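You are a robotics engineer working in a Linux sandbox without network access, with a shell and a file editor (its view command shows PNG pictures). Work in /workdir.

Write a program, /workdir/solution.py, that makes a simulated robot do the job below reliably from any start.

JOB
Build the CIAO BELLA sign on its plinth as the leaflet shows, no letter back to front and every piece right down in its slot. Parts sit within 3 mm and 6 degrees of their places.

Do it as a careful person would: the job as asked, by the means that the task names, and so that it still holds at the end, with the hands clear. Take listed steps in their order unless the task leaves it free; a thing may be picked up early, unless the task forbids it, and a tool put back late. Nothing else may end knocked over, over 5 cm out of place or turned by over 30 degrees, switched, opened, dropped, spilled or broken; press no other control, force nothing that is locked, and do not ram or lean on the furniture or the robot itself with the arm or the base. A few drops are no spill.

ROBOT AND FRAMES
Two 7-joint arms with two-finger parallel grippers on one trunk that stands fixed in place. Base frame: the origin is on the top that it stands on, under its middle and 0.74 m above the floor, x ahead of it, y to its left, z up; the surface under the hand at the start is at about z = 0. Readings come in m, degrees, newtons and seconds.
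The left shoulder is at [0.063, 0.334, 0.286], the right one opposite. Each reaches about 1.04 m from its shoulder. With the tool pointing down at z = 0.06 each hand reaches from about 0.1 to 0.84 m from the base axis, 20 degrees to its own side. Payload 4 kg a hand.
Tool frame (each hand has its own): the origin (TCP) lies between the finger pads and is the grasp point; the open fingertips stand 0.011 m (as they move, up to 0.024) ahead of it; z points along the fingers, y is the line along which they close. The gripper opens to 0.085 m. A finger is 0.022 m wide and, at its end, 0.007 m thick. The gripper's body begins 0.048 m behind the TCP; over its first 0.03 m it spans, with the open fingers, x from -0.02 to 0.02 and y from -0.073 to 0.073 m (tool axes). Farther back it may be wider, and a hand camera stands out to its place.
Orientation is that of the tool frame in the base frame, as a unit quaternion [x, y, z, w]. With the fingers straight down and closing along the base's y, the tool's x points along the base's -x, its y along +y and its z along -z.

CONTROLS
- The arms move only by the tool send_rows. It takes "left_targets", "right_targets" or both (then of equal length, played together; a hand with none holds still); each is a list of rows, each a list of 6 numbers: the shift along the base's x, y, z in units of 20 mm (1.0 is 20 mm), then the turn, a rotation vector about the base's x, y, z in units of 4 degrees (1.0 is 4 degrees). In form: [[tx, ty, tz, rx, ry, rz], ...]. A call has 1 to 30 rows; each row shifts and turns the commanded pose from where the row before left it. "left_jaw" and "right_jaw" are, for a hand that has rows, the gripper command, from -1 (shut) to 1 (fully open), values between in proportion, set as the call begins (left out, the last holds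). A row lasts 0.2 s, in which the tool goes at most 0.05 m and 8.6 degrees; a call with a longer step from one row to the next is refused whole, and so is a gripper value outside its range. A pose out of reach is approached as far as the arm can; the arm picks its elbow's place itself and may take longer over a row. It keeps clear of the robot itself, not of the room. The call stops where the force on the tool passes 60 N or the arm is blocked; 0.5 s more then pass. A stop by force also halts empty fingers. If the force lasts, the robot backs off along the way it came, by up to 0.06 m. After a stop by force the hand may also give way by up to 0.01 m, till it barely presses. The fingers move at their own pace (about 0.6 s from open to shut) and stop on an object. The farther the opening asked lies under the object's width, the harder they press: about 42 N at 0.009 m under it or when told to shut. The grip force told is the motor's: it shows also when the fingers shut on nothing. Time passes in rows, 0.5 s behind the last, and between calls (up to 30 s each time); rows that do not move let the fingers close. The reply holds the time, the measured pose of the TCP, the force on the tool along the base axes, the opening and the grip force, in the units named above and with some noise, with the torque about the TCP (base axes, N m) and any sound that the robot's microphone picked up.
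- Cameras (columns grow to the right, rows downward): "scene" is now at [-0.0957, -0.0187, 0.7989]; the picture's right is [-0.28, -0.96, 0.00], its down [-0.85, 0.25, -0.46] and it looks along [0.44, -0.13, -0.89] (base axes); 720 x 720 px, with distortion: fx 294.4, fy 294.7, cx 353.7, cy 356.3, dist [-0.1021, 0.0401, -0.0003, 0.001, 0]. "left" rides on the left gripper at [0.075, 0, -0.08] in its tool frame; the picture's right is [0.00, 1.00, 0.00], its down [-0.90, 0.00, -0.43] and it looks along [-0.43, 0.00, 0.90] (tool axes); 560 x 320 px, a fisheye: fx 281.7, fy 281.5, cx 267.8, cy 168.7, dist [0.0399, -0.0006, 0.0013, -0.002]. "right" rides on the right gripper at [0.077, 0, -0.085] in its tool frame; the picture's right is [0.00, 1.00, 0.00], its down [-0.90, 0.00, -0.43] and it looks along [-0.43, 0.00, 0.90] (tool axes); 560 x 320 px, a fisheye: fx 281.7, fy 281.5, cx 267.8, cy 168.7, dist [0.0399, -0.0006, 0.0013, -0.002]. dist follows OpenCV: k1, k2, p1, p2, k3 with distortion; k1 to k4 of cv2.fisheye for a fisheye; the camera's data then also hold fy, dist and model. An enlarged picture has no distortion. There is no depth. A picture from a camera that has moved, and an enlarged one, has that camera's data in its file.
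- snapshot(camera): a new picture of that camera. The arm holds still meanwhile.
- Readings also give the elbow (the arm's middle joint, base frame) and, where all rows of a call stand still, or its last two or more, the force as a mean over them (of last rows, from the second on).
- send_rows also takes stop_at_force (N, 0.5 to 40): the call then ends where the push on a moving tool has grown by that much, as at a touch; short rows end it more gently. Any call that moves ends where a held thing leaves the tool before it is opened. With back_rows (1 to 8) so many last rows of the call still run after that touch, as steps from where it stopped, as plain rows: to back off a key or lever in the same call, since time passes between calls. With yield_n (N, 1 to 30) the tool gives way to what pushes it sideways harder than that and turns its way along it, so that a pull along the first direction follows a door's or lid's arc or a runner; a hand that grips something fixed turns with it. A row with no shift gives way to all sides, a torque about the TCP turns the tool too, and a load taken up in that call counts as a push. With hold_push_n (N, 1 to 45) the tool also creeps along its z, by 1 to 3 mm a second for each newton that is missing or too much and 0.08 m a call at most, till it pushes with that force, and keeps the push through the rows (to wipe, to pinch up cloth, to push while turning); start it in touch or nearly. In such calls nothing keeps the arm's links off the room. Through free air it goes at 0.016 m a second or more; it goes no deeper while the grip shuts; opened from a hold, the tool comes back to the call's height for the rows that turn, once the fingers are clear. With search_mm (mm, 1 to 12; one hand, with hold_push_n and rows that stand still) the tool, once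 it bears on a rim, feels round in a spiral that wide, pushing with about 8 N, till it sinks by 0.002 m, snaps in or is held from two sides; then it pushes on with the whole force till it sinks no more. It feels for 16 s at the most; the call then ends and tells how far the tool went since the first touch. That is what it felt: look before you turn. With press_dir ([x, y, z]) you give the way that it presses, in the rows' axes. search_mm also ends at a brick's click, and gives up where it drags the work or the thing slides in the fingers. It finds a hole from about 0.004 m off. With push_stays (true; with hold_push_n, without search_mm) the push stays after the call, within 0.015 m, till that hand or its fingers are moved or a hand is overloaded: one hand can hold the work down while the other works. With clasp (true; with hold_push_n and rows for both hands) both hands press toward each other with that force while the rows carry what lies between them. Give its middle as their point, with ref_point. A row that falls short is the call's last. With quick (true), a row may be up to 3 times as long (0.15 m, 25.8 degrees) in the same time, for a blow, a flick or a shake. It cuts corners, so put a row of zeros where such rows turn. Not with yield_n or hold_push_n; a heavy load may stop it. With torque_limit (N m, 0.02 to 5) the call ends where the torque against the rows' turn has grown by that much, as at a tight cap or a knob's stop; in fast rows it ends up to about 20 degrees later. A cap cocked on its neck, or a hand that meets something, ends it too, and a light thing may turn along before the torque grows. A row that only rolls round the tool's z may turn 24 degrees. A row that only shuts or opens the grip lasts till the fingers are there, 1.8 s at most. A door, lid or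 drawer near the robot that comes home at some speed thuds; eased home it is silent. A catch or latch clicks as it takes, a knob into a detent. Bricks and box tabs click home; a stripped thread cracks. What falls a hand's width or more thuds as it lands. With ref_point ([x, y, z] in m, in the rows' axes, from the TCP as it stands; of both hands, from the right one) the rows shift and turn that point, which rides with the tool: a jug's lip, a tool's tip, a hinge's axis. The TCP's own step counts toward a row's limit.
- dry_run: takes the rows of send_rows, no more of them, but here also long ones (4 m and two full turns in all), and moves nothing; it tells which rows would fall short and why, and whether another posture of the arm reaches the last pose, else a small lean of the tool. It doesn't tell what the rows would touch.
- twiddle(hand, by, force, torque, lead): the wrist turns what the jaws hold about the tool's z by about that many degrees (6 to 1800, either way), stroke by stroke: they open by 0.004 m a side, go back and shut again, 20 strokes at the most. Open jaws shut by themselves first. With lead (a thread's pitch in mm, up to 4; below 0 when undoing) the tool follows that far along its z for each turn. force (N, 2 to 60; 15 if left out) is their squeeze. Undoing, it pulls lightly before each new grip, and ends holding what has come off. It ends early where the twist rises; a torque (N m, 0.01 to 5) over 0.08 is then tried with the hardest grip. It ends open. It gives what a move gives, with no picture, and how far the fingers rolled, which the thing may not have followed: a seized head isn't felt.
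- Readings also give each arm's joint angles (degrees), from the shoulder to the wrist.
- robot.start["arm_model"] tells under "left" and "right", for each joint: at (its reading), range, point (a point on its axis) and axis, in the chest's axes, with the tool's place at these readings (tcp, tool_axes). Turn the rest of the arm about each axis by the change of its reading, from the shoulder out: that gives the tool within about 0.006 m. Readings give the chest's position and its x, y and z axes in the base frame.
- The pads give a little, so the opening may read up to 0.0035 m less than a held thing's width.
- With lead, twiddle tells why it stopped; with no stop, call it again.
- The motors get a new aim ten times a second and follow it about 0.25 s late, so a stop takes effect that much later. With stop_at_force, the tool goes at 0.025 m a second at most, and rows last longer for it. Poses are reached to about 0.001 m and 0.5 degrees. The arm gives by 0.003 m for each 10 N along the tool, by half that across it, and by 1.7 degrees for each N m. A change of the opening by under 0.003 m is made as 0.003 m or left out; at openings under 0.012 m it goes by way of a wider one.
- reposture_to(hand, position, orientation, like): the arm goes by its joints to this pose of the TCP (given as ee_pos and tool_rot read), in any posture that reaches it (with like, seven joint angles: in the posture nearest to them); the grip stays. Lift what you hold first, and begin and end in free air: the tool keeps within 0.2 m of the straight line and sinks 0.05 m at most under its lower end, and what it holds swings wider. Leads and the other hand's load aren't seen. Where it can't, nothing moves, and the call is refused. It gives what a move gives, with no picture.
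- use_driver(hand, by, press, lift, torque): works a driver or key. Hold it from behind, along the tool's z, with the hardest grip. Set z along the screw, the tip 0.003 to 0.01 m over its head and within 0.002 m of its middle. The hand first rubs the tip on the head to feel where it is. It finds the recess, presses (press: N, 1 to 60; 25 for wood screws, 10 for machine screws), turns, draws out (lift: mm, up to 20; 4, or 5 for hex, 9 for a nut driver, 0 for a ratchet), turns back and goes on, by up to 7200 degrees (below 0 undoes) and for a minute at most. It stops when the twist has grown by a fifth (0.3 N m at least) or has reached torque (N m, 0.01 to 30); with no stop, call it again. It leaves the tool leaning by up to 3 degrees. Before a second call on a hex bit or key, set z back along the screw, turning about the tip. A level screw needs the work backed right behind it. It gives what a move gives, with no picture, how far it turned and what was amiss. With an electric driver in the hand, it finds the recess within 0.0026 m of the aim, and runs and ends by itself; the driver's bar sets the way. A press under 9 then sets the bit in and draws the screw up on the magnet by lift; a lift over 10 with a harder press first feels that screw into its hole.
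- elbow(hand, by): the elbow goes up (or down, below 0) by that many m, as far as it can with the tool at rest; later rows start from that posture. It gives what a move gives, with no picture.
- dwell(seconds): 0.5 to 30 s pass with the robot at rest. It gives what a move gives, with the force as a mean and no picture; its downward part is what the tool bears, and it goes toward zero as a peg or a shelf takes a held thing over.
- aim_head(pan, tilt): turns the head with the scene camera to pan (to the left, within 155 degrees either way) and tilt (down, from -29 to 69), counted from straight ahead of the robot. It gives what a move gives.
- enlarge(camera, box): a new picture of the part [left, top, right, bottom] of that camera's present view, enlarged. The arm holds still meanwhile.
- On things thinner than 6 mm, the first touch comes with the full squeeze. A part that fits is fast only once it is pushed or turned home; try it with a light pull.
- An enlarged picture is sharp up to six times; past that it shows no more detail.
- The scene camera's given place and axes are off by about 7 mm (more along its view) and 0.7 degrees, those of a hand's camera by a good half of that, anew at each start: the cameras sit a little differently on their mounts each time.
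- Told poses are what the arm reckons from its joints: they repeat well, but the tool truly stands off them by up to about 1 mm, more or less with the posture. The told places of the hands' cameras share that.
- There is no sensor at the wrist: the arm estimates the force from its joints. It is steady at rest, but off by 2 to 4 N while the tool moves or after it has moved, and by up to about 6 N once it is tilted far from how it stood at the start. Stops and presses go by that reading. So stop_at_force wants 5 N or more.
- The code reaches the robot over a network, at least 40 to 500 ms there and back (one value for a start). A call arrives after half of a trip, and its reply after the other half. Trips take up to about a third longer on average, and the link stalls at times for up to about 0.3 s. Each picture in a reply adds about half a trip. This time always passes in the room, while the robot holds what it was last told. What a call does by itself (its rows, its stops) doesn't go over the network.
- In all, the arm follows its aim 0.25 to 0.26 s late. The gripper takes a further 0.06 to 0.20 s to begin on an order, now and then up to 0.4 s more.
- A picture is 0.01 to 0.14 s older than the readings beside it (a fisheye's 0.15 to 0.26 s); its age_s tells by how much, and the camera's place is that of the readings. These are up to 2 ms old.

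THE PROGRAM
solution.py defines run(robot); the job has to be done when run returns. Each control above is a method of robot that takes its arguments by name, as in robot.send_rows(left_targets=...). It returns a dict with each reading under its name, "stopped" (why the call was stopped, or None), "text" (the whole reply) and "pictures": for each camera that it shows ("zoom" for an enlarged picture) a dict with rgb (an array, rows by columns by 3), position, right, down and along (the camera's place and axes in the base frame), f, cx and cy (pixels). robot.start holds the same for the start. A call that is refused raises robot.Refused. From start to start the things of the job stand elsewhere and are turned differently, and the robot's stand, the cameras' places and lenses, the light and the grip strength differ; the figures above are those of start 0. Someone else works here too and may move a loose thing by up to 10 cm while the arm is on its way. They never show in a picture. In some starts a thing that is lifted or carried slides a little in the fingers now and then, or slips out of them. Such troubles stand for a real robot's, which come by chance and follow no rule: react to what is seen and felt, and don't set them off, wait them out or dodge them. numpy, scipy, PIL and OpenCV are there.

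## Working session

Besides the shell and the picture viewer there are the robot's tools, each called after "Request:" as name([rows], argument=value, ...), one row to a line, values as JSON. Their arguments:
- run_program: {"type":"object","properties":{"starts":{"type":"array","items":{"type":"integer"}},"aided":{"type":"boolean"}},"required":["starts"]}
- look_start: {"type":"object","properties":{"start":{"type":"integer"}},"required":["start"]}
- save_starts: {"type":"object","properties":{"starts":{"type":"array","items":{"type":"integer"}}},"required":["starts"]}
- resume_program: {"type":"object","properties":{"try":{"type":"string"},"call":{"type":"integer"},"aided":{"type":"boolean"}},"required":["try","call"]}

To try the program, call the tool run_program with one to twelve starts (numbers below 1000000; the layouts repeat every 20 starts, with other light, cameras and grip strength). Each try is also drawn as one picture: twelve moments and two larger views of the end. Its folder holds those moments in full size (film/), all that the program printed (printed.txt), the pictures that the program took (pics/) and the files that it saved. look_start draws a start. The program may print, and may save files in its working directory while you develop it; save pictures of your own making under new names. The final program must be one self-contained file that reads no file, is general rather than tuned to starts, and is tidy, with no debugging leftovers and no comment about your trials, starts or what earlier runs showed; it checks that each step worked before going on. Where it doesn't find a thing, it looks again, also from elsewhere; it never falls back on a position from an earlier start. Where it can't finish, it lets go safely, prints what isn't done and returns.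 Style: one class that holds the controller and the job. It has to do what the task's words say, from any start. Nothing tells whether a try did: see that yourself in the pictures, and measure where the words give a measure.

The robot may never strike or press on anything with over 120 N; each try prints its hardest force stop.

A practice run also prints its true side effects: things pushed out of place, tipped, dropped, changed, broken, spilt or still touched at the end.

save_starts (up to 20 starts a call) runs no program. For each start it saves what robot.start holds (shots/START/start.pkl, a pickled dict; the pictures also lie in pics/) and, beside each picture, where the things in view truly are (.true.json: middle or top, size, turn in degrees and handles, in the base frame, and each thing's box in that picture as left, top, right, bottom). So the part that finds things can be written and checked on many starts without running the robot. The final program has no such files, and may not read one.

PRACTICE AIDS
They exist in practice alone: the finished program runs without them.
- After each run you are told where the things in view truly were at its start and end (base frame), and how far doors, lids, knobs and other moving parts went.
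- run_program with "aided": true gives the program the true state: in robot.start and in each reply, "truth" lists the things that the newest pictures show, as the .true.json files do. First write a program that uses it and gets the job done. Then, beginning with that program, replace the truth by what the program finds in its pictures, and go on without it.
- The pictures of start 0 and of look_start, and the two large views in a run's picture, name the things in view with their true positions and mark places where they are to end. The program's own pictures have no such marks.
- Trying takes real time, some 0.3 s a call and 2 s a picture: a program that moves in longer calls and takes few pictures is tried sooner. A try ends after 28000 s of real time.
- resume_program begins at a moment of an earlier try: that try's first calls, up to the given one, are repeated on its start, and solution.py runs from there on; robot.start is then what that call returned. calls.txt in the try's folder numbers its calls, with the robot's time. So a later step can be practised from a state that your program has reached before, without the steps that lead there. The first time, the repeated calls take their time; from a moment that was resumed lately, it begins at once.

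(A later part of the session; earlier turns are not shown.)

```bash
cd /workdir; cat src/c_vision.py
```

```text
    # Pictures.

    def look(self, camera, points=None):
        """An undistorted picture that just takes in some points, or all that a camera sees."""
        lens = self.lens[camera]
        size = np.array(lens["rgb"].shape[1::-1])
        middle = half = size / 2
        if points is not None:
            pixels = self.raw_pixels(camera, points)
            half = np.minimum(max(np.ptp(pixels, axis=0).max(), size[0] / 6), size) / 2
            middle = np.clip((pixels.min(axis=0) + pixels.max(axis=0)) / 2, half, size - half)
        corners = [int(value) for value in (*middle - half, *middle + half)]
        picture = self.robot.enlarge(camera=camera, box=corners)["pictures"]["zoom"]
        if camera == "scene":
            lens = lens | {key: picture[key] for key in ("position", "right", "down", "along")}
            self.lens[camera] = lens
        rgb = cv2.GaussianBlur(picture["rgb"].astype(np.float32), (0, 0), 0.8)
        return SimpleNamespace(
            camera=camera, told=told_pose(picture), error=estimate(IDENTITY, error(0.5, 0.1)),
            f=picture["f"], centre=np.array([picture["cx"], picture["cy"]]), rgb=rgb,
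            grey=grown((rgb.min(axis=2) > 0.7 * rgb.max(axis=2) - 6).astype(np.uint8), 1),
            solids=self.robot_solids(camera))

    def raw_pixels(self, camera, points):
        """About where a camera's own, distorted picture shows some points."""
        lens = self.lens[camera]
        told = self.tool(camera) @ self.camera_mount[camera] if camera in HANDS else told_pose(lens)
        local = moved(inv(told @ self.camera_error[camera].pose), points)
        angle = np.arctan2(norm(local[:, :2], axis=1, keepdims=True), local[:, 2:]).clip(0, 1.1)
        off_axis = angle if lens["model"] == "fisheye" else np.tan(angle)
        off_axis *= 1 + lens["dist"][0] * off_axis ** 2 + lens["dist"][1] * off_axis ** 4
        return unit(local[:, :2]) * off_axis * lens["f"] + (lens["cx"], lens["cy"])

    def robot_solids(self, camera):
        """What of the robot may stand in a camera's way."""
        solids = self.trunk_solids()
        for hand in HANDS:
            gripper = hand_solids(self.opening(hand))[:-5 if hand == camera else None]
            solids += self.arm_solids(hand, self.joints(hand)) + placed(self.tool(hand), gripper)
        margin = 0.5 * MM if camera in HANDS else 2.5 * MM
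        return [(pose, half, radius + margin) for pose, half, radius in solids]

    def eye(self, view):
        """The pose of the camera that took a picture, as far as it is known."""
        return view.told @ self.camera_error[view.camera].pose @ view.error.pose

    def project(self, view, points):
        return to_pixels(view, moved(inv(self.eye(view)), points))

    def in_frame(self, view, points):
        pixels = self.project(view, points)
        return np.all((pixels > 3) & (pixels < len(view.rgb) - 4), axis=1)

    def at_height(self, view, pixels, height):
        """The points at a height that pixels show."""
        eye = self.eye(view)
        rays = to_rays(view, pixels) @ eye[:3, :3].T
        return eye[:3, 3] + rays * (height - eye[2, 3]) / np.minimum(rays[..., 2:], -1e-3)

    def in_sight(self, view, points, pieces=()):
        """Which points are in a picture, behind neither the robot, the plinth, the leaflet nor
        one of the given pieces. The robot has no colour, so it is not where the picture has."""
        seen, eye = self.in_frame(view, points), self.eye(view)[:3, 3]
        columns, rows = self.project(view, points).clip(0, len(view.rgb) - 1).round().astype(int).T
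        grey = seen & (view.grey[rows, columns] > 0)
        seen[grey] = ~hidden(view.solids, points[grey], eye)
        things = [(pose, half, -0.001) for pose, half, _ in self.thing_solids(pieces)]
        return seen & ~hidden(things, points, eye) if things else seen

    # Fitting poses to the edges in pictures.

    def visible_edges(self, view, thing, every):
        """The edge points of a thing that a picture should show, and which are on its outline."""
        edges = subset(thing.model.edges, np.s_[::every])
        sight = unit(moved(inv(thing.pose), self.eye(view)[:3, 3]) - edges.point)
        first, second = (dot(normal, sight) > 0 for normal in (edges.first, edges.second))
        keep = (first != second) | (first & edges.crease)
        keep &= np.abs(dot(edges.along, sight)) < 0.96
        if thing.model.relief is not None:
            march = edges.point[:, None] + sight[:, None] * np.arange(1.5, 70, 1.5)[:, None] * MM
            keep &= ~inside(thing.model.relief, march).any(axis=1)
        keep[keep] = self.in_sight(view, moved(thing.pose, edges.point[keep]), self.others(thing))
        return subset(SimpleNamespace(**vars(edges), outline=first != second), keep)

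    def match_edges(self, view, thing, reach, every=1):
        """Seeks every so many edge points of a thing across their edge, within a reach (m). A
        point that is found gets the plane through the camera and the edge as seen."""
        edges = self.visible_edges(view, thing, every)
        if len(edges.point) == 0:
            return SimpleNamespace(point=NO_POINTS, plane=NO_POINTS, found=edges.outline, pixel=0)
        to_camera = inv(self.eye(view)) @ thing.pose
        pixels, ahead, away = (to_pixels(view, moved(to_camera, edges.point + 1e-4 * step))
                               for step in (0, edges.along, edges.away))
        along = unit(ahead - pixels)
        across = along[:, ::-1] * (1, -1)
        across *= np.where(dot(across, away - pixels) < 0, -1, 1)[:, None]
        pixel = np.median(moved(to_camera, edges.point)[:, 2]) / view.f
        stride = max(0.5, reach / pixel / 24)
        margin = int(np.ceil(2 / stride)) + 1
        count = int(max(reach / pixel, 2) / stride) + margin
        track = pixels[:, None] + across[:, None] * np.arange(-count, count + 1)[:, None] * stride
        profiles = sum(sampled(view.rgb, track + side * along[:, None]) for side in (-1.5, 0, 1.5))
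        offset, found = edge_offsets(profiles / 3, margin, thing.colour, edges.outline)
        seen = pixels + across * offset[:, None] * stride
        plane = unit(np.cross(to_rays(view, seen), to_rays(view, seen + along)))
        return SimpleNamespace(point=edges.point, plane=plane, found=found, pixel=pixel)

    def all_matches(self, view, thing, reach):
        """The matched edges of a thing. The pieces in the plinth's slots count as part of it."""
        yield self.match_edges(view, thing, reach)
        if thing is self.plinth:
            for piece in self.seated():
                match = self.match_edges(view, piece, reach, every=5)
                match.point = moved(slot_pose(*piece.slot), match.point)
                yield match

    def edge_equations(self, view, thing, match, free, tolerance):
        """How far matched edge points are off, and how that changes with the free estimates.
        Points that are off by much more than the tolerance count for little."""
        to_camera = inv(self.eye(view)) @ thing.pose
        own, plane = match.point[match.found], match.plane[match.found]
        seen, normal = moved(to_camera, own), plane @ to_camera[:3, :3]
        miss, noise = dot(seen, plane), np.hypot(0.7 * match.pixel, 0.4 * MM)
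        weight = 1 / noise / (1 + (miss / max(tolerance, 0.7 * noise)) ** 2)
        by_thing = np.hstack([normal, np.cross(own, normal)])
        by_camera = -np.hstack([plane, np.cross(seen, plane)])
        slopes = [by_thing * (item is thing)
                  + by_camera * (item is view.error or item is self.camera_error[view.camera])
                  for item in free]
        return np.hstack(slopes) * weight[:, None], miss * weight

    def fit(self, views, things, free, reaches):
        """Corrects the free estimates till the things lie on their edges in the pictures.
        The reaches (mm) say how far the edges are sought, round after round."""
        for reach in np.array(reaches) * MM:
            self.carry_along()
            sightings = [(view, thing, match) for view, thing in product(views, things)
                         for match in self.all_matches(view, thing, reach)]
            for tolerance in reach * np.array([0.8, 0.4, 0.25]):
                strays = [item.weight @ to_twist(inv(item.prior) @ item.pose) for item in free]
                equations = [(block_diag(*(item.weight for item in free)), np.concatenate(strays))]
                equations += [self.edge_equations(*seen, free, tolerance) for seen in sightings]
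                slopes, misses = map(np.concatenate, zip(*equations))
                steps = np.linalg.solve(slopes.T @ slopes, -slopes.T @ misses)
                for item, step in zip(free, steps.reshape(-1, 6)):
                    item.pose = item.pose @ from_twist(step)
        self.carry_along()

    def agreement(self, view, thing):
        """The share of a thing's visible edge points that lie on an edge in a picture."""
        close = []
        for match in self.all_matches(view, thing, 1.2 * MM):
            miss = dot(moved(inv(self.eye(view)) @ thing.pose, match.point), match.plane)
            close.extend(match.found & (np.abs(miss) < 0.5 * MM + 0.5 * match.pixel))
        return sum(close) / max(len(close), 25)

    # Finding the table, the plinth, the leaflet and the holders.

    def from_above(self, view, image, xs, ys, height):
        """An image laid out over the points of a level grid, with NaN where they are hidden."""
        grid = np.stack(np.broadcast_arrays(xs[:, None], ys, height), axis=-1)
        coarse = grid[1::3, 1::3]
        seen = self.in_sight(view, coarse.reshape(-1, 3)).reshape(coarse.shape[:2])
        seen = cv2.resize(seen.astype(np.uint8), grid.shape[1::-1], interpolation=cv2.INTER_NEAREST)
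        return np.where(seen, sampled(image, self.project(view, grid), np.nan), np.nan)

    def best_place(self, view, pairs, low, high, headings, cell, taken=()):
        """The pose on the table, between two corners, at which the first point of each pair looks
        whiter than the second, and the share of pairs for which it does."""
        pad = int(norm(pairs[..., :2], axis=-1).max() / cell) + 2
        counts = (np.subtract(high, low) / cell).astype(int) + 1
        xs, ys = (start + np.arange(-pad, count + pad) * cell for start, count in zip(low, counts))
        whiteness = np.log(view.rgb.min(axis=2) + 10)
        heights = pairs[..., 2].round(4)
        layers = {z: self.from_above(view, whiteness, xs, ys, z + 0.0005)
                  for z in np.unique(heights)}
        places = np.stack(np.broadcast_arrays(xs[pad:-pad, None], ys[pad:-pad], 0), axis=-1)
        vacant = np.all([norm(places - pose[:3, 3], axis=2) > 0.125 for pose in taken], axis=0)
        results = []
        for angle in headings:
            score = np.zeros(counts, np.float32)
            cells = np.rint(moved(turn("z", angle), pairs)[..., :2] / cell).astype(int) + pad
            for pair, levels in zip(cells, heights):
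                white, dark = (layers[z][i:i + counts[0], j:j + counts[1]]
                               for (i, j), z in zip(pair, levels))
                score += cv2.patchNaNs(white - dark, 0).clip(-0.2, 0.4)
            score = cv2.GaussianBlur(score, (0, 0), 0.8) * vacant / 0.4 / len(pairs)
            best = np.unravel_index(np.argmax(score), counts)
            results.append((shift(*places[best]) @ turn("z", angle), score[best]))
        return max(results, key=lambda result: result[1])

    def anywhere(self, view, pairs, headings, cell, taken=()):
        low, high = (0.05, self.table.right + 0.05), (self.table.far - 0.1, self.table.left - 0.05)
        return self.best_place(view, pairs, low, high, headings, cell, taken)

    def find_table(self, view):
        """Finds how far the wooden top reaches ahead and to either side."""
        xs, ys = np.arange(0.1, 1.1, 0.01), np.arange(-1.2, 1.2, 0.01)
        wood = self.from_above(view, colour_share(view.rgb, "wood"), xs, ys, 0.001)

        def first_bare(rows, places):
            bare = np.nansum(rows, axis=1) < 0.15 * np.sum(np.isfinite(rows), axis=1)
            runs = np.flatnonzero(np.convolve(bare, np.ones(4), "valid") == 4)
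            return places[runs[0] if len(runs) else -1]

        left, right = (first_bare(wood[5:50].T[side], ys[side])
                       for side in (np.s_[120:], np.s_[120::-1]))
        far = first_bare(wood[:, (ys > right) & (ys < left)], xs)
        require(far > 0.4 and left - right > 0.6, "the table is not in sight")
        self.table = SimpleNamespace(far=far, left=left, right=right)

    def find_plinth(self, view):
        """Seeks the plinth all over the table. Returns a close picture of it."""
        before, self.plinth = self.plinth, None
        plinth = SimpleNamespace(model=plinth_model(), colour="white")
        pose, score = self.anywhere(view, plinth.model.pairs, np.arange(-136, -43, 2), 0.003)
        self.plinth = plinth if score > 0.3 else before
        require(self.plinth is plinth, "the plinth is not in sight")
        expect(plinth, estimate(pose, error((10, 10, 1), (0.2, 0.2, 3))))
        self.fit([view], [plinth], [plinth], (10, 6, 4))
        close = self.plinth_view()
        self.fit([close], [plinth], [plinth], (6, 4, 3, 2))
        return close

    def plinth_view(self):
        corners = 1.15 * skin(self.plinth.model.solids, 1)
        return self.look("scene", moved(self.plinth.pose, corners))

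    def shows_plinth(self, view):
        """Whether the plinth is about where a picture shows it, which is then shifted to suit."""
        expect(view.error, estimate(IDENTITY, error(2, 0.1)))
        self.fit([view], [self.plinth], [view.error], (4, 3, 2))
        return self.agreement(view, self.plinth) > FAIR_AGREEMENT

    def seat(self, slot):
        return self.plinth.pose @ slot_pose(*slot)

    def seated(self):
        return [piece for piece in self.pieces if piece.slot]

    def carry_along(self):
        """Keeps the pieces that are in their slots with the plinth."""
        for piece in self.seated():
            piece.pose = self.seat(piece.slot)

    def find_leaflet(self, view):
        self.leaflet = None
        pose, score = self.anywhere(view, leaflet_pairs(), np.arange(-130, -49, 2), 0.004)
        self.leaflet = pose if score > 0.15 else None

    def find_holders(self, view):
        """Finds the holders that a picture shows. One that it does not show stays where it was."""
        coloured, found = SimpleNamespace(**vars(view)), []
        coloured.rgb = np.where(view.grey[..., None], np.nan, view.rgb)
        for _ in range(2):
            pose, score = self.anywhere(coloured, holder_pairs(), range(0, 180, 4), 0.004, found)
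            if score > 0.38:
                found.append(pose)
        unseen = [old for old in self.holders if all(apart(old, new)[0] > 0.12 for new in found)]
        self.holders = (found + unseen)[:2]

    def support(self, point):
        """The height of the surface under a point."""
        solids = self.holder_solids() + placed(self.plinth.pose, self.plinth.model.solids)
        return max([0] + [pose[2, 3] + half[2] for pose, half, _ in solids
                          if np.all(np.abs(moved(inv(pose), point)[:2]) < half[:2])])

    # Recognising a piece.

    def window(self, view, spot, colour, pixel, ignore=None):
        """The part of a picture round a spot, at a given size of pixel (m): where it plainly shows
        whether a piece of a colour is there, and where it shows one. Known pieces are left out."""
        size, eye = int(0.18 / pixel), self.eye(view)
        local = moved(inv(eye), spot)
        part = SimpleNamespace(f=local[2] / pixel, centre=size / 2 - local[:2] / pixel, size=size,
                               into=inv(eye))
        rays = to_rays(part, np.stack(np.meshgrid(*[np.arange(size)] * 2), axis=-1))
        rgb = sampled(view.rgb, to_pixels(view, rays))
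        coarse = raised(moved(eye, rays[2::4, 2::4] * local[2]), eye[:3, 3], spot[2])
        seen = self.in_sight(view, coarse.reshape(-1, 3)).reshape(coarse.shape[:2]).astype(np.uint8)
        blocked = 1 - cv2.resize(seen, (size, size), interpolation=cv2.INTER_NEAREST)
        for other in set(PIECE_COLOURS) - {colour}:
            blocked |= grown((colour_share(rgb, other) > 0.5).astype(np.uint8), 1)
        for piece in self.others(ignore):
            if norm(piece.pose[:3, 3] - spot) < 0.25:
                blocked |= grown(silhouette(piece.model, part.into @ piece.pose, part, size), 1)
        part.colour = colour_share(rgb, colour) * (1 - blocked)
        otherwise = ramp(rgb.max(axis=2), *DARK) - colour_share(rgb, colour, gloss=1.35)
        part.open = (part.colour + otherwise * (1 - blocked)).astype(np.float32)
        return part

    def misfit(self, view, piece):
        """The pixels that speak against a piece being where it is thought to be, as a share of
        those that it should cover, and how much of it is in sight."""
        part = self.window(view, middle_of(piece), piece.colour, 0.7 * MM, piece)
        shape = silhouette(piece.model, part.into @ piece.pose, part, part.size)
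        hull = cv2.fillConvexPoly(np.zeros_like(shape), cv2.convexHull(cv2.findNonZero(shape)), 1)
        lacking = np.sum((1 - grown(1 - shape, 1)) * (part.open - part.colour))
        spilt = np.sum((grown(hull, 5) - grown(shape, 1)) * part.colour)
        shown = np.sum(shape * part.open)
        return (lacking + spilt) / (shown + 1), shown / shape.sum()

    def judge(self, views, piece):
        """Notes how much some pictures speak against a piece, and how much of it they show."""
        misfits, shown = np.transpose([self.misfit(view, piece) for view in views])
        doubts = misfits + [0.5 * (1 - self.agreement(view, piece)) for view in views]
        piece.doubt, piece.shown = np.average(doubts, weights=shown + 1e-6), shown.max()

    def refit(self, views, piece, guesses, benefit=0.03):
        """Fits a piece from one guess after another till it clearly suits some pictures, and
        keeps the best fit. The first guess has some benefit of the doubt."""
        results = []
        for guess in guesses:
            expect(piece, guess)
            self.fit(views, [piece], [piece], (6, 4, 3, 2, 1.2))
            self.judge(views, piece)
            results.append((piece.doubt + benefit * bool(results), SimpleNamespace(**vars(piece))))
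            if piece.doubt < CLEAR_DOUBT:
                break
        expect(piece, min(results, key=lambda result: result[0])[1])

    def matches(self, view, spot, kind, stances):
        """Slides silhouettes over the picture round a spot. Yields a score and a pose for each
        stance, which gives a piece's turn and height."""
        colour, shape = kind.split()
        model, border = self.models[shape], 24
        part, pixel = self.window(view, spot, colour, 1.5 * MM), self.project(view, spot)
        for stance in stances:
            middle = moved(stance, model.middle)
            pose = shift(*self.at_height(view, pixel, middle[2]) - middle) @ stance
            drawn = silhouette(model, part.into @ pose, part, part.size)
            drawn = drawn[border:-border, border:-border].astype(np.float32)
            score = (cv2.matchTemplate(part.colour, 2.5 * drawn - grown(drawn, 3) / 2, cv2.TM_CCORR)
                     - cv2.matchTemplate(part.open, drawn, cv2.TM_CCORR))
            _, best, _, place = cv2.minMaxLoc(score)
            there = pixel + (np.array(place) - border) * view.f / part.f
            yield best, shift(*self.at_height(view, there, middle[2]) - middle) @ stance

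    def stances(self, model, spot, attitude):
        """The turns and heights at which a piece may be found at a spot."""
        ground, round_trip = self.support(spot), 180 if model.symmetric else 360
        if attitude == "upright":
            return [shift(z=max(TAB, ground)) @ turn("z", angle)
                    for angle in range(0, round_trip, 15)]
        stances, step = model.stances, 15
        if attitude == "leaning":
            angles, step = product(range(-70, 71, 20), range(0, 360, 20)), 20
            stances = [turn("x", tilt) @ turn("y", roll) for tilt, roll in angles]
        return [rested(model, turn("z", angle) @ stance, ground)
                for stance, angle in product(stances, range(0, round_trip, step))]

    def recognise(self, view, spot, kinds, attitude):
        """The pieces in an attitude that a patch of colour might be, fitted to a picture."""
        starts, spread, handicap = ATTITUDES[attitude]
        candidates = []
        for kind in kinds:
            colour, shape = kind.split()
            model, taken = self.models[shape], []
            matches = self.matches(view, spot, kind, self.stances(model, spot, attitude))
            for score, pose in sorted(matches, key=lambda match: -match[0]):
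                if len(taken) < starts and all(turned(model, pose, other) > 35 for other in taken):
                    taken.append(pose)
                    candidates.append((score, pose, SimpleNamespace(
                        kind=kind, colour=colour, model=model, slot=None, sure=False, views=[])))
        candidates.sort(key=lambda candidate: -candidate[0])
        for score, pose, piece in candidates[:starts + 4]:
            if score > 0.55 * candidates[0][0]:
                self.refit([view], piece, [on_ground(piece.model, pose, error(*spread))])
                piece.doubt += handicap
                yield piece
```

```bash
cd /workdir; cat src/d_search.py src/e_plan.py
```

```text
    # Taking stock.

    def forget(self, piece):
        self.pieces = self.others(piece)

    def lose(self, piece, how):
        """Gives up on what is known of a piece, and on the step in hand."""
        self.forget(piece)
        self.lost_at = middle_of(piece)
        raise RuntimeError(f"the {piece.kind} {how}")

    def loose(self, kind):
        return [piece for piece in self.pieces
                if piece.kind == kind and piece.sure and piece.slot is None]

    def missing(self):
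        return KINDS - Counter(piece.kind for piece in self.pieces if piece.sure)

    def is_filled(self, slot):
        return any(piece.slot == slot for piece in self.pieces)

    def is_seated(self, piece, slot, tolerance=0.0045):
        seat = self.seat(slot)
        return apart(seat, piece.pose)[0] < tolerance and turned(piece.model, seat, piece.pose) < 5

    def patches(self, view):
        """The (colour, spot) of patches on the table that no known piece accounts for."""
        size, eye = len(view.rgb), self.eye(view)
        unexplained = np.ones((size, size), np.uint8)
        for piece in self.pieces:
            depth = moved(inv(eye), piece.pose[:3, 3])[2]
            if depth > 0.08:
                shape = silhouette(piece.model, inv(eye) @ piece.pose, view, size)
                unexplained[grown(shape, int(4 * MM * view.f / depth) + 2) > 0] = 0
        for colour in PIECE_COLOURS:
            mask = unexplained * (colour_share(view.rgb, colour) > 0.6)
            _, labels, stats, _ = cv2.connectedComponentsWithStats(mask)
            areas = stats[:, cv2.CC_STAT_AREA]
            thickness = cv2.distanceTransform(mask, cv2.DIST_L2, 3)
            for label in np.flatnonzero(areas[1:] > 15) + 1:
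                core = np.unravel_index(np.argmax(thickness * (labels == label)), mask.shape)
                ray = (self.at_height(view, np.flip(core), z) for z in np.arange(0.13, 0.02, -0.01))
                spot = next(point for point in ray if point[2] < self.support(point) + 0.035)
                pixel = moved(inv(eye), spot)[2] / view.f
                if (areas[label] * pixel ** 2 > 150 * MM ** 2 and thickness[core] * pixel > 3.5 * MM
                        and pixel < 4 * MM and -0.12 < spot[0] < self.table.far
                        and self.table.right < spot[1] < self.table.left
                        and self.in_sight(view, spot[None])[0]):
                    yield colour, spot

    def identify(self, view, spot, colour):
        """Adds the piece that a patch of colour most likely is. It is sure if no other piece or
        pose suits the picture nearly as well, and a leaning one only when seen from close by."""
        candidates = []
        for attitude in ATTITUDES:
            kinds = KINDS if attitude == "upright" else self.missing()
            if all(piece.doubt > CLEAR_DOUBT for piece in candidates):
                candidates += self.recognise(
                    view, spot, [kind for kind in kinds if kind.startswith(colour)], attitude)
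        if not candidates:
            return
        best = min(candidates, key=lambda piece: piece.doubt)
        rivals = [piece.doubt - 0.07 for piece in candidates
                  if piece.kind != best.kind or turned(best.model, piece.pose, best.pose) > 25]
        best.sure = (best.doubt < min([SURE_DOUBT] + rivals) and best.shown > 0.6
                     and (is_level(best) or view.camera in HANDS))
        best.views = [] if is_level(best) else [view]
        if best.sure and self.loose(best.kind) and not self.missing()[best.kind]:
            self.forget(self.loose(best.kind)[0])
        for kind, slot in LEAFLET_ORDER:
            if best.sure and kind == best.kind and self.is_seated(best, slot):
                best.slot = slot
        self.pieces.append(best)

    def scan(self, wide):
        """Takes a closer look at whatever is new in a wide picture."""
        self.find_holders(wide)
        tried, close = [], None
        for _ in range(2 * len(LEAFLET_ORDER)):
            fresh = ((colour, spot) for colour, spot in self.patches(wide)
                     if all(norm(spot - other) > 0.025 for other in tried))
            colour, spot = next(fresh, (None, None))
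            if colour is None:
                return
            tried.append(spot)
            if close is None or not self.in_frame(close, ball(spot, 0.05)).all():
                close = self.look(wide.camera, ball(spot, 0.11))
            self.identify(close, spot, colour)

    def vantages(self, hand, target, azimuth):
        """Postures from which a hand's camera sees a point, from as near to a side as may be."""
        obstacles, blocking = self.obstacles(hand), self.trunk_solids() + self.thing_solids()
        for aside, elevation, distance in product(
                (0, 25, -25, 50, -50), (55, 68, 40, 80), (0.24, 0.33)):
            camera = (shift(*target) @ turn("z", azimuth + aside - 90) @ turn("x", 90 + elevation)
                      @ shift(z=-distance))
            pose = camera @ inv(self.camera_mount[hand])
            joints = self.posture(hand, pose)
            if (joints is not None and not hidden(blocking, target[None], camera[:3, 3])[0]
                    and self.clearance(hand, pose, self.opening(hand), obstacles) > 0.02):
                yield joints

    def go_and_see(self, hands, target, azimuths):
        """Brings a hand's camera to where it sees a point. Returns the hand, or None."""
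        for hand, azimuth in product(hands, azimuths):
            goals = islice(self.vantages(hand, target, azimuth), 3)
            if any(self.send(hand, goal) for goal in goals):
                return hand
        return None

    def inspect(self, target, azimuths, piece=None):
        """Looks round a point with the nearer hand, afresh at a piece that is in doubt. Returns
        the picture, or None."""
        hand = self.go_and_see(HANDS if target[1] > 0 else HANDS[::-1], target, azimuths)
        if hand is None:
            return None
        self.forget(piece)
        view = self.look(hand, ball(target, 0.16))
        self.scan(view)
        return view

    def overview(self):
        table = self.table
        return self.look("scene", list(product((0, table.far), (table.left, table.right), [0])))

    def survey(self):
        """Looks over the table with the scene camera while both arms are out of the way. Returns
        a close picture of the plinth."""
        require(all([self.rest(hand) for hand in HANDS]), "an arm could not get out of the way")
        if self.table is None:
            self.find_table(self.look("scene"))
        self.wide = self.overview()
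        close = self.plinth and self.plinth_view()
        if not (close and self.shows_plinth(close)):
            close = self.find_plinth(self.wide)
        self.find_leaflet(self.wide)
        return close

    def check_seated(self, view, piece):
        """Counts a piece as loose if a picture shows that it is not right down in its slot."""
        self.judge([view], piece)
        if piece.doubt > CLEAR_DOUBT and piece.shown > 0.5:
            slot, piece.slot = piece.slot, None
            self.refit([view], piece, raised_guesses(piece.pose))
            if piece.doubt > LOST_DOUBT:
                self.forget(piece)
            elif self.is_seated(piece, slot, 0.003):
                piece.slot = slot

    def take_stock(self):
        """Checks what has been built, and finds what has moved or is new."""
        close = self.survey()
        if self.agreement(close, self.plinth) > FAIR_AGREEMENT:
            for piece in self.seated():
                self.check_seated(close, piece)
        for piece in self.pieces:
            if self.in_sight(self.wide, middle_of(piece)[None])[0]:
                misfit, shown = self.misfit(self.wide, piece)
                if misfit > 0.5 and shown > 0.4:
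                    self.forget(piece)
        self.scan(self.wide)

    def seek(self, kinds):
        """While a piece of some kinds lacks, the hands look at whatever is in doubt, and then
        into the places that no picture has shown."""
        def lacking(colour=""):
            return any(self.missing()[kind] for kind in kinds if kind.startswith(colour))

        def clear_up_doubts():
            for aside in (20, -35, 90):
                for piece in self.pieces:
                    if (not piece.sure and lacking(piece.colour)
                            and any(piece is known for known in self.pieces)):
                        sides = heading(piece.pose @ turn("z", 90)) + aside + np.array([0, 180])
                        self.inspect(middle_of(piece), sides, piece)

        for hand in HANDS:
            if lacking():
                self.scan(self.look(hand))
        clear_up_doubts()
        unseen = self.spots(0.05, 0.02)
        unseen = np.vstack([self.lost_at, unseen[~self.in_sight(self.wide, unseen, self.pieces)]])
        for _ in range(12):
            if not lacking() or len(unseen) == 0:
                break
            target = np.r_[unseen[0, :2], self.support(unseen[0]) + 0.03]
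            view = self.inspect(target, (180, 90, -90, 0))
            reach = norm((unseen - target)[:, :2], axis=1)
            unseen = unseen[np.argsort(reach)][np.sort(reach) > 0.06]
            if view:
                unseen = unseen[~self.in_sight(view, unseen)]
                clear_up_doubts()
        if not self.missing():
            self.pieces = [piece for piece in self.pieces if piece.sure]

    def spots(self, pitch, room):
        """Points just over the bare table that have some room round them."""
        xs = np.arange(-0.06, self.table.far, pitch)
        ys = np.arange(self.table.right + 0.02, self.table.left, pitch)
        spots = np.array(list(product(xs, ys, [TAB])))
        solids = self.thing_solids() + self.holder_solids() + self.trunk_solids()
        return spots[distances(stacked(solids), spots).min(axis=0) > room]

    # Learning how the cameras sit.

    def register(self, view):
        """Shifts a picture's own error so that it shows the plinth where that is thought to be."""
        plinth, self.plinth = self.plinth, None
        middle, guesses = plinth.pose[:2, 3], []
        for height in np.linspace(-0.024, 0.024, 7):
            pose, _ = self.best_place(
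                view, plinth.model.pairs + (0, 0, height), middle - 0.04, middle + 0.04,
                heading(plinth.pose) + np.arange(-2, 3), 0.002)
            guess = SimpleNamespace(**vars(plinth))
            expect(guess, estimate(shift(z=height) @ pose, error(10, 1)))
            self.fit([view], [guess], [guess], (4, 3, 2, 1.2, 1.2))
            guesses.append(guess)
        seen = max(guesses, key=lambda guess: self.agreement(view, guess))
        view.error.pose = inv(self.eye(view)) @ plinth.pose @ inv(seen.pose) @ self.eye(view)
        self.plinth = plinth
        return view

    def calibrate(self):
        """Corrects the cameras' poses by pictures of the plinth taken from several sides."""
        level = squared(self.plinth.pose)
        expect(self.plinth, estimate(level, error((15, 15, 0.5), (0.1, 0.1, 3))))
        views = [self.register(self.plinth_view())]
        for hand in HANDS:
            for x, azimuths in ((0.05, (-35, 35)), (-0.06, (-90, 90)), (0, (-145, 145))):
                target = moved(level, (x, 0, 0.1))
                if self.go_and_see([hand], target, np.add(azimuths, heading(level))):
                    views.append(self.register(self.look(hand, ball(target, 0.14))))
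            self.rest(hand)
        again = self.plinth_view()
        again.error = views[0].error
        require(self.agreement(again, self.plinth) > 0.7, "the plinth has moved")
        views = [view for view in views if self.agreement(view, self.plinth) > 0.7]
        require({view.camera for view in views} == set(self.camera_error),
                "a camera does not see the plinth")
        errors = [*self.camera_error.values(), *(view.error for view in views)]
        self.fit(views, [self.plinth], [self.plinth, *errors], (3, 2, 1.5, 1))

    # Choosing a grasp.

    def stroke_cost(self, hand, low, width, obstacles):
        """What it costs to grip or let go at a pose and rise from it: little where gaps and joints
        have room to spare, and without bound where they have none."""
        if lean(low) < 180 - TOOL_LEAN:
            return np.inf
        poses = [backed(low, share * ARRIVAL) for share in (0, 0.25, 0.55, 1)]
        postures = [self.posture(hand, pose) for pose in poses]
        if any(joints is None for joints in postures):
            return np.inf
        gap = np.inf
        for pose, opening in [(low, width)] + [(pose, width + SPARE) for pose in poses]:
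            gap = min(gap, self.clearance(hand, pose, opening, obstacles))
            if gap < 0.002:
                return np.inf
        play = np.delete(np.minimum(postures - JOINT_LOW, JOINT_HIGH - postures), 2, axis=1).min()
        reach = norm((low[:3, 3] - self.arms[hand].shoulder)[:2])
        return 2 * ramp(gap, 0.008, 0.002) + ramp(play, 15, 0) + reach

    def holds(self, piece, options, grasps):
        """The ways in which a hand can hold a piece in one of some (cost, pose), cheapest first."""
        holds = []
        for hand in HANDS:
            obstacles = self.obstacles(hand, piece)
            for grasp, (cost, pose) in product(grasps, options):
                cost += self.stroke_cost(hand, pose @ grasp.pose, grasp.width, obstacles)
                if cost < np.inf:
                    holds.append(SimpleNamespace(cost=cost + grasp.cost, hand=hand, grasp=grasp,
                                                 pose=pose))
        return sorted(holds, key=lambda hold: hold.cost)

    def picks(self, piece, grasps):
        """The holds that take a piece from where it is; those cost more whose camera is kept
        from seeing it."""
        holds = self.holds(piece, [(0, piece.pose)], grasps)
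        body, things = moved(shift(z=0.003) @ piece.pose, piece.model.skin), self.thing_solids()
        for hold in holds:
            eye = backed(piece.pose @ hold.grasp.pose, APPROACH) @ self.camera_mount[hold.hand]
            hold.cost += 4 * hidden(things, body, eye[:3, 3]).mean()
        return sorted(holds, key=lambda hold: hold.cost)

    def seats(self, piece, slot):
        """The (cost, pose) in which a piece reads properly in a slot, unless another lies there.
        A letter that looks the same from behind had better keep the face that it shows."""
        seat = self.seat(slot)
        strays = [solid for other in self.others(piece) if not other.slot
                  for solid in placed(other.pose, other.model.solids)]
        if strays and least_gap(stacked(strays), moved(seat, piece.model.skin)) < 0:
            return []
        if not piece.model.symmetric:
            return [(0, seat)]
        return [(facing_cost(piece, piece.pose, option), option)
                for option in (seat, seat @ turn("z", 180))]

    def open_spots(self, piece):
        """New places in plain view where a piece can be left, roomy and near ones first."""
        spots = self.spots(0.04, 0.05)
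        spots = spots[(spots[:, 0] > 0.13) & (spots[:, 1] > self.table.right + 0.1)
                      & (spots[:, 1] < self.table.left - 0.1)]
        solids = self.thing_solids(self.others(piece)) + self.holder_solids() + self.trunk_solids()
        spots = spots[~hidden(solids, spots, np.array(self.lens["scene"]["position"]))]
        room = distances(stacked(solids), spots).min(axis=0, initial=0.09)
        way = norm((spots - middle_of(piece))[:, :2], axis=1)
        cost = 0.06 * (way + norm(spots - (0.35, 0, 0), axis=1)) + 0.03 * (spots[:, 0] < 0.2) - room
        return [spots[i] for i in np.argsort(cost) if room[i] > 0.05 and way[i] > 0.04]

    def parkings(self, piece, picks, stances, onward=()):
        """Plans that put a piece down on the table with one of some holds, in one of some
        stances, and so that one of the onward holds can take it from there."""
        obstacles = {hand: self.obstacles(hand, piece) for hand in HANDS}

        def cheapest(holds, pose):
            upright = (hold for hold in holds if lean(pose @ hold.grasp.pose) > 180 - TOOL_LEAN)
            for hold in islice(upright, 12):
                cost = self.stroke_cost(hold.hand, pose @ hold.grasp.pose, hold.grasp.width,
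                                        obstacles[hold.hand])
                if cost < np.inf:
                    return hold.cost + cost, hold
            return np.inf, None

        plans = []
        for count, spot in enumerate(spread_out(self.open_spots(piece), 0.07)):
            if plans and count >= 4:
                break
            for stance, angle in product(stances, range(0, 360, 30)):
                pose = shift(*spot) @ turn("z", angle) @ stance @ shift(*-piece.model.middle)
                pose = rested(piece.model, pose)
                first, pick = cheapest(picks, pose)
                second, later = cheapest(onward, pose) if pick and onward else (0, pick)
                if later:
                    cost = 1.5 + first + second + facing_cost(piece, pose, later.pose)
                    plans.append(plan_for(piece, pick, pose, None, cost))
        return plans

    def drags(self, piece):
        """Plans that draw a piece over the ground toward more room, or topple it. Chance has a
        share in their cost, so that what has not worked is not done again and again."""
        things = stacked(self.thing_solids(self.others(piece)) + self.holder_solids()
                         + self.trunk_solids())
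        body = moved(shift(z=0.003) @ piece.pose, piece.model.hull[::3])
        gap = np.clip(least_gap(things, body), -0.006, 0) - 0.002
        holds = self.picks(piece, list(touches(piece)))[:12]
        obstacles = {hand: self.obstacles(hand, piece) for hand in HANDS}
        for angle in range(0, 360, 30):
            direction = turn("z", heading(self.plinth.pose) + angle)[:3, 0]
            way = list(takewhile(lambda step: least_gap(things, moved(step, body)) > gap,
                                 (shift(*0.01 * count * direction) for count in range(1, 7))))
            for hold in holds if len(way) > 1 else ():
                tool = piece.pose @ hold.grasp.pose
                if all(self.stroke_cost(hold.hand, step @ tool, 0, obstacles[hold.hand]) < np.inf
                       for step in way[1::2]):
                    over = moved(way[-1], middle_of(piece)) + (0, 0, 0.03)
                    merit = (20 * distances(things, over[None]).min()
                             + abs(direction @ piece.pose[:3, 1]) + self.chance.random())
                    yield plan_for(piece, hold, way[-1] @ piece.pose, None, hold.cost - merit)
                    break

    def has_way(self, plan):
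        """Whether a hand has a clear way to a piece, and on with it as planned."""
        hand, piece, grasp = plan.hand, plan.piece, plan.grasp
        obstacles, rest = self.obstacles(hand, piece), self.resting(hand)
        start, end = (backed(pose @ grasp.pose, ARRIVAL) for pose in (piece.pose, plan.pose))
        over = self.posture(hand, backed(piece.pose @ grasp.pose, APPROACH))
        return bool(
            over is not None
            and self.route(hand, self.forward(hand, rest)[0], rest, over, grasp.width + SPARE,
                           self.obstacles(hand))
            and self.route(hand, start, self.posture(hand, start), self.posture(hand, end),
                           grasp.width, obstacles, moved(inv(grasp.pose), piece.model.skin)))

    def best(self, plans):
        """The cheapest few of some plans that can be carried out."""
        cheap = sorted(plans, key=lambda plan: plan.cost)[:10]
        return list(islice(filter(self.has_way, cheap), 3))

    def plans(self, piece, slot):
        """Ways to get a piece into a slot. Where no one grasp does that well, it is stood on the
        table, or else laid where it can be stood up."""
        model = piece.model
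        picks = self.picks(piece, model.face_grasps)
        puts = self.holds(piece, self.seats(piece, slot), model.face_grasps)
        plans = self.best(
            plan_for(piece, pick, put.pose, slot, pick.cost + put.cost - put.grasp.cost)
            for pick, put in product(picks, puts)
            if pick.hand == put.hand and pick.grasp is put.grasp)
        if puts and all(plan.cost > DETOUR_COST for plan in plans):
            picks = self.picks(piece, model.grasps)
            plans += self.best(self.parkings(piece, picks, [IDENTITY], puts))
        if puts and not plans:
            righting = [SimpleNamespace(cost=grasp.cost, hand=hand, grasp=grasp, pose=IDENTITY)
                        for grasp, hand in product(model.grasps, HANDS)
                        if lean(grasp.pose) > 180 - TOOL_LEAN]
            fallen = [stance for stance in model.stances if lean(stance) > 60]
            plans = self.best(self.parkings(piece, picks, fallen, righting))
        return plans

    def clearings(self, kind, slot):
        """Plans for when there are no others: they take the loose pieces that are next to a slot
        or to the pieces meant for it, and lastly those themselves, to where there is room."""
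        wanted = self.loose(kind)
        places = stacked([solid for pose in [self.seat(slot)] + [piece.pose for piece in wanted]
                          for solid in placed(pose, wanted[0].model.solids)])
        near = [piece for piece in self.pieces if piece.sure and not piece.slot
                and distances(places, moved(piece.pose, piece.model.skin)).min() < 0.04]
        for piece in sorted(near, key=lambda piece: piece.kind == kind):
            picks = self.picks(piece, piece.model.grasps)
            yield from self.best(self.parkings(piece, picks, [IDENTITY])
                                 or self.parkings(piece, picks, piece.model.stances))
        yield from self.best(plan for piece in near if lean(piece.pose) > 10
                             for plan in self.drags(piece))
```

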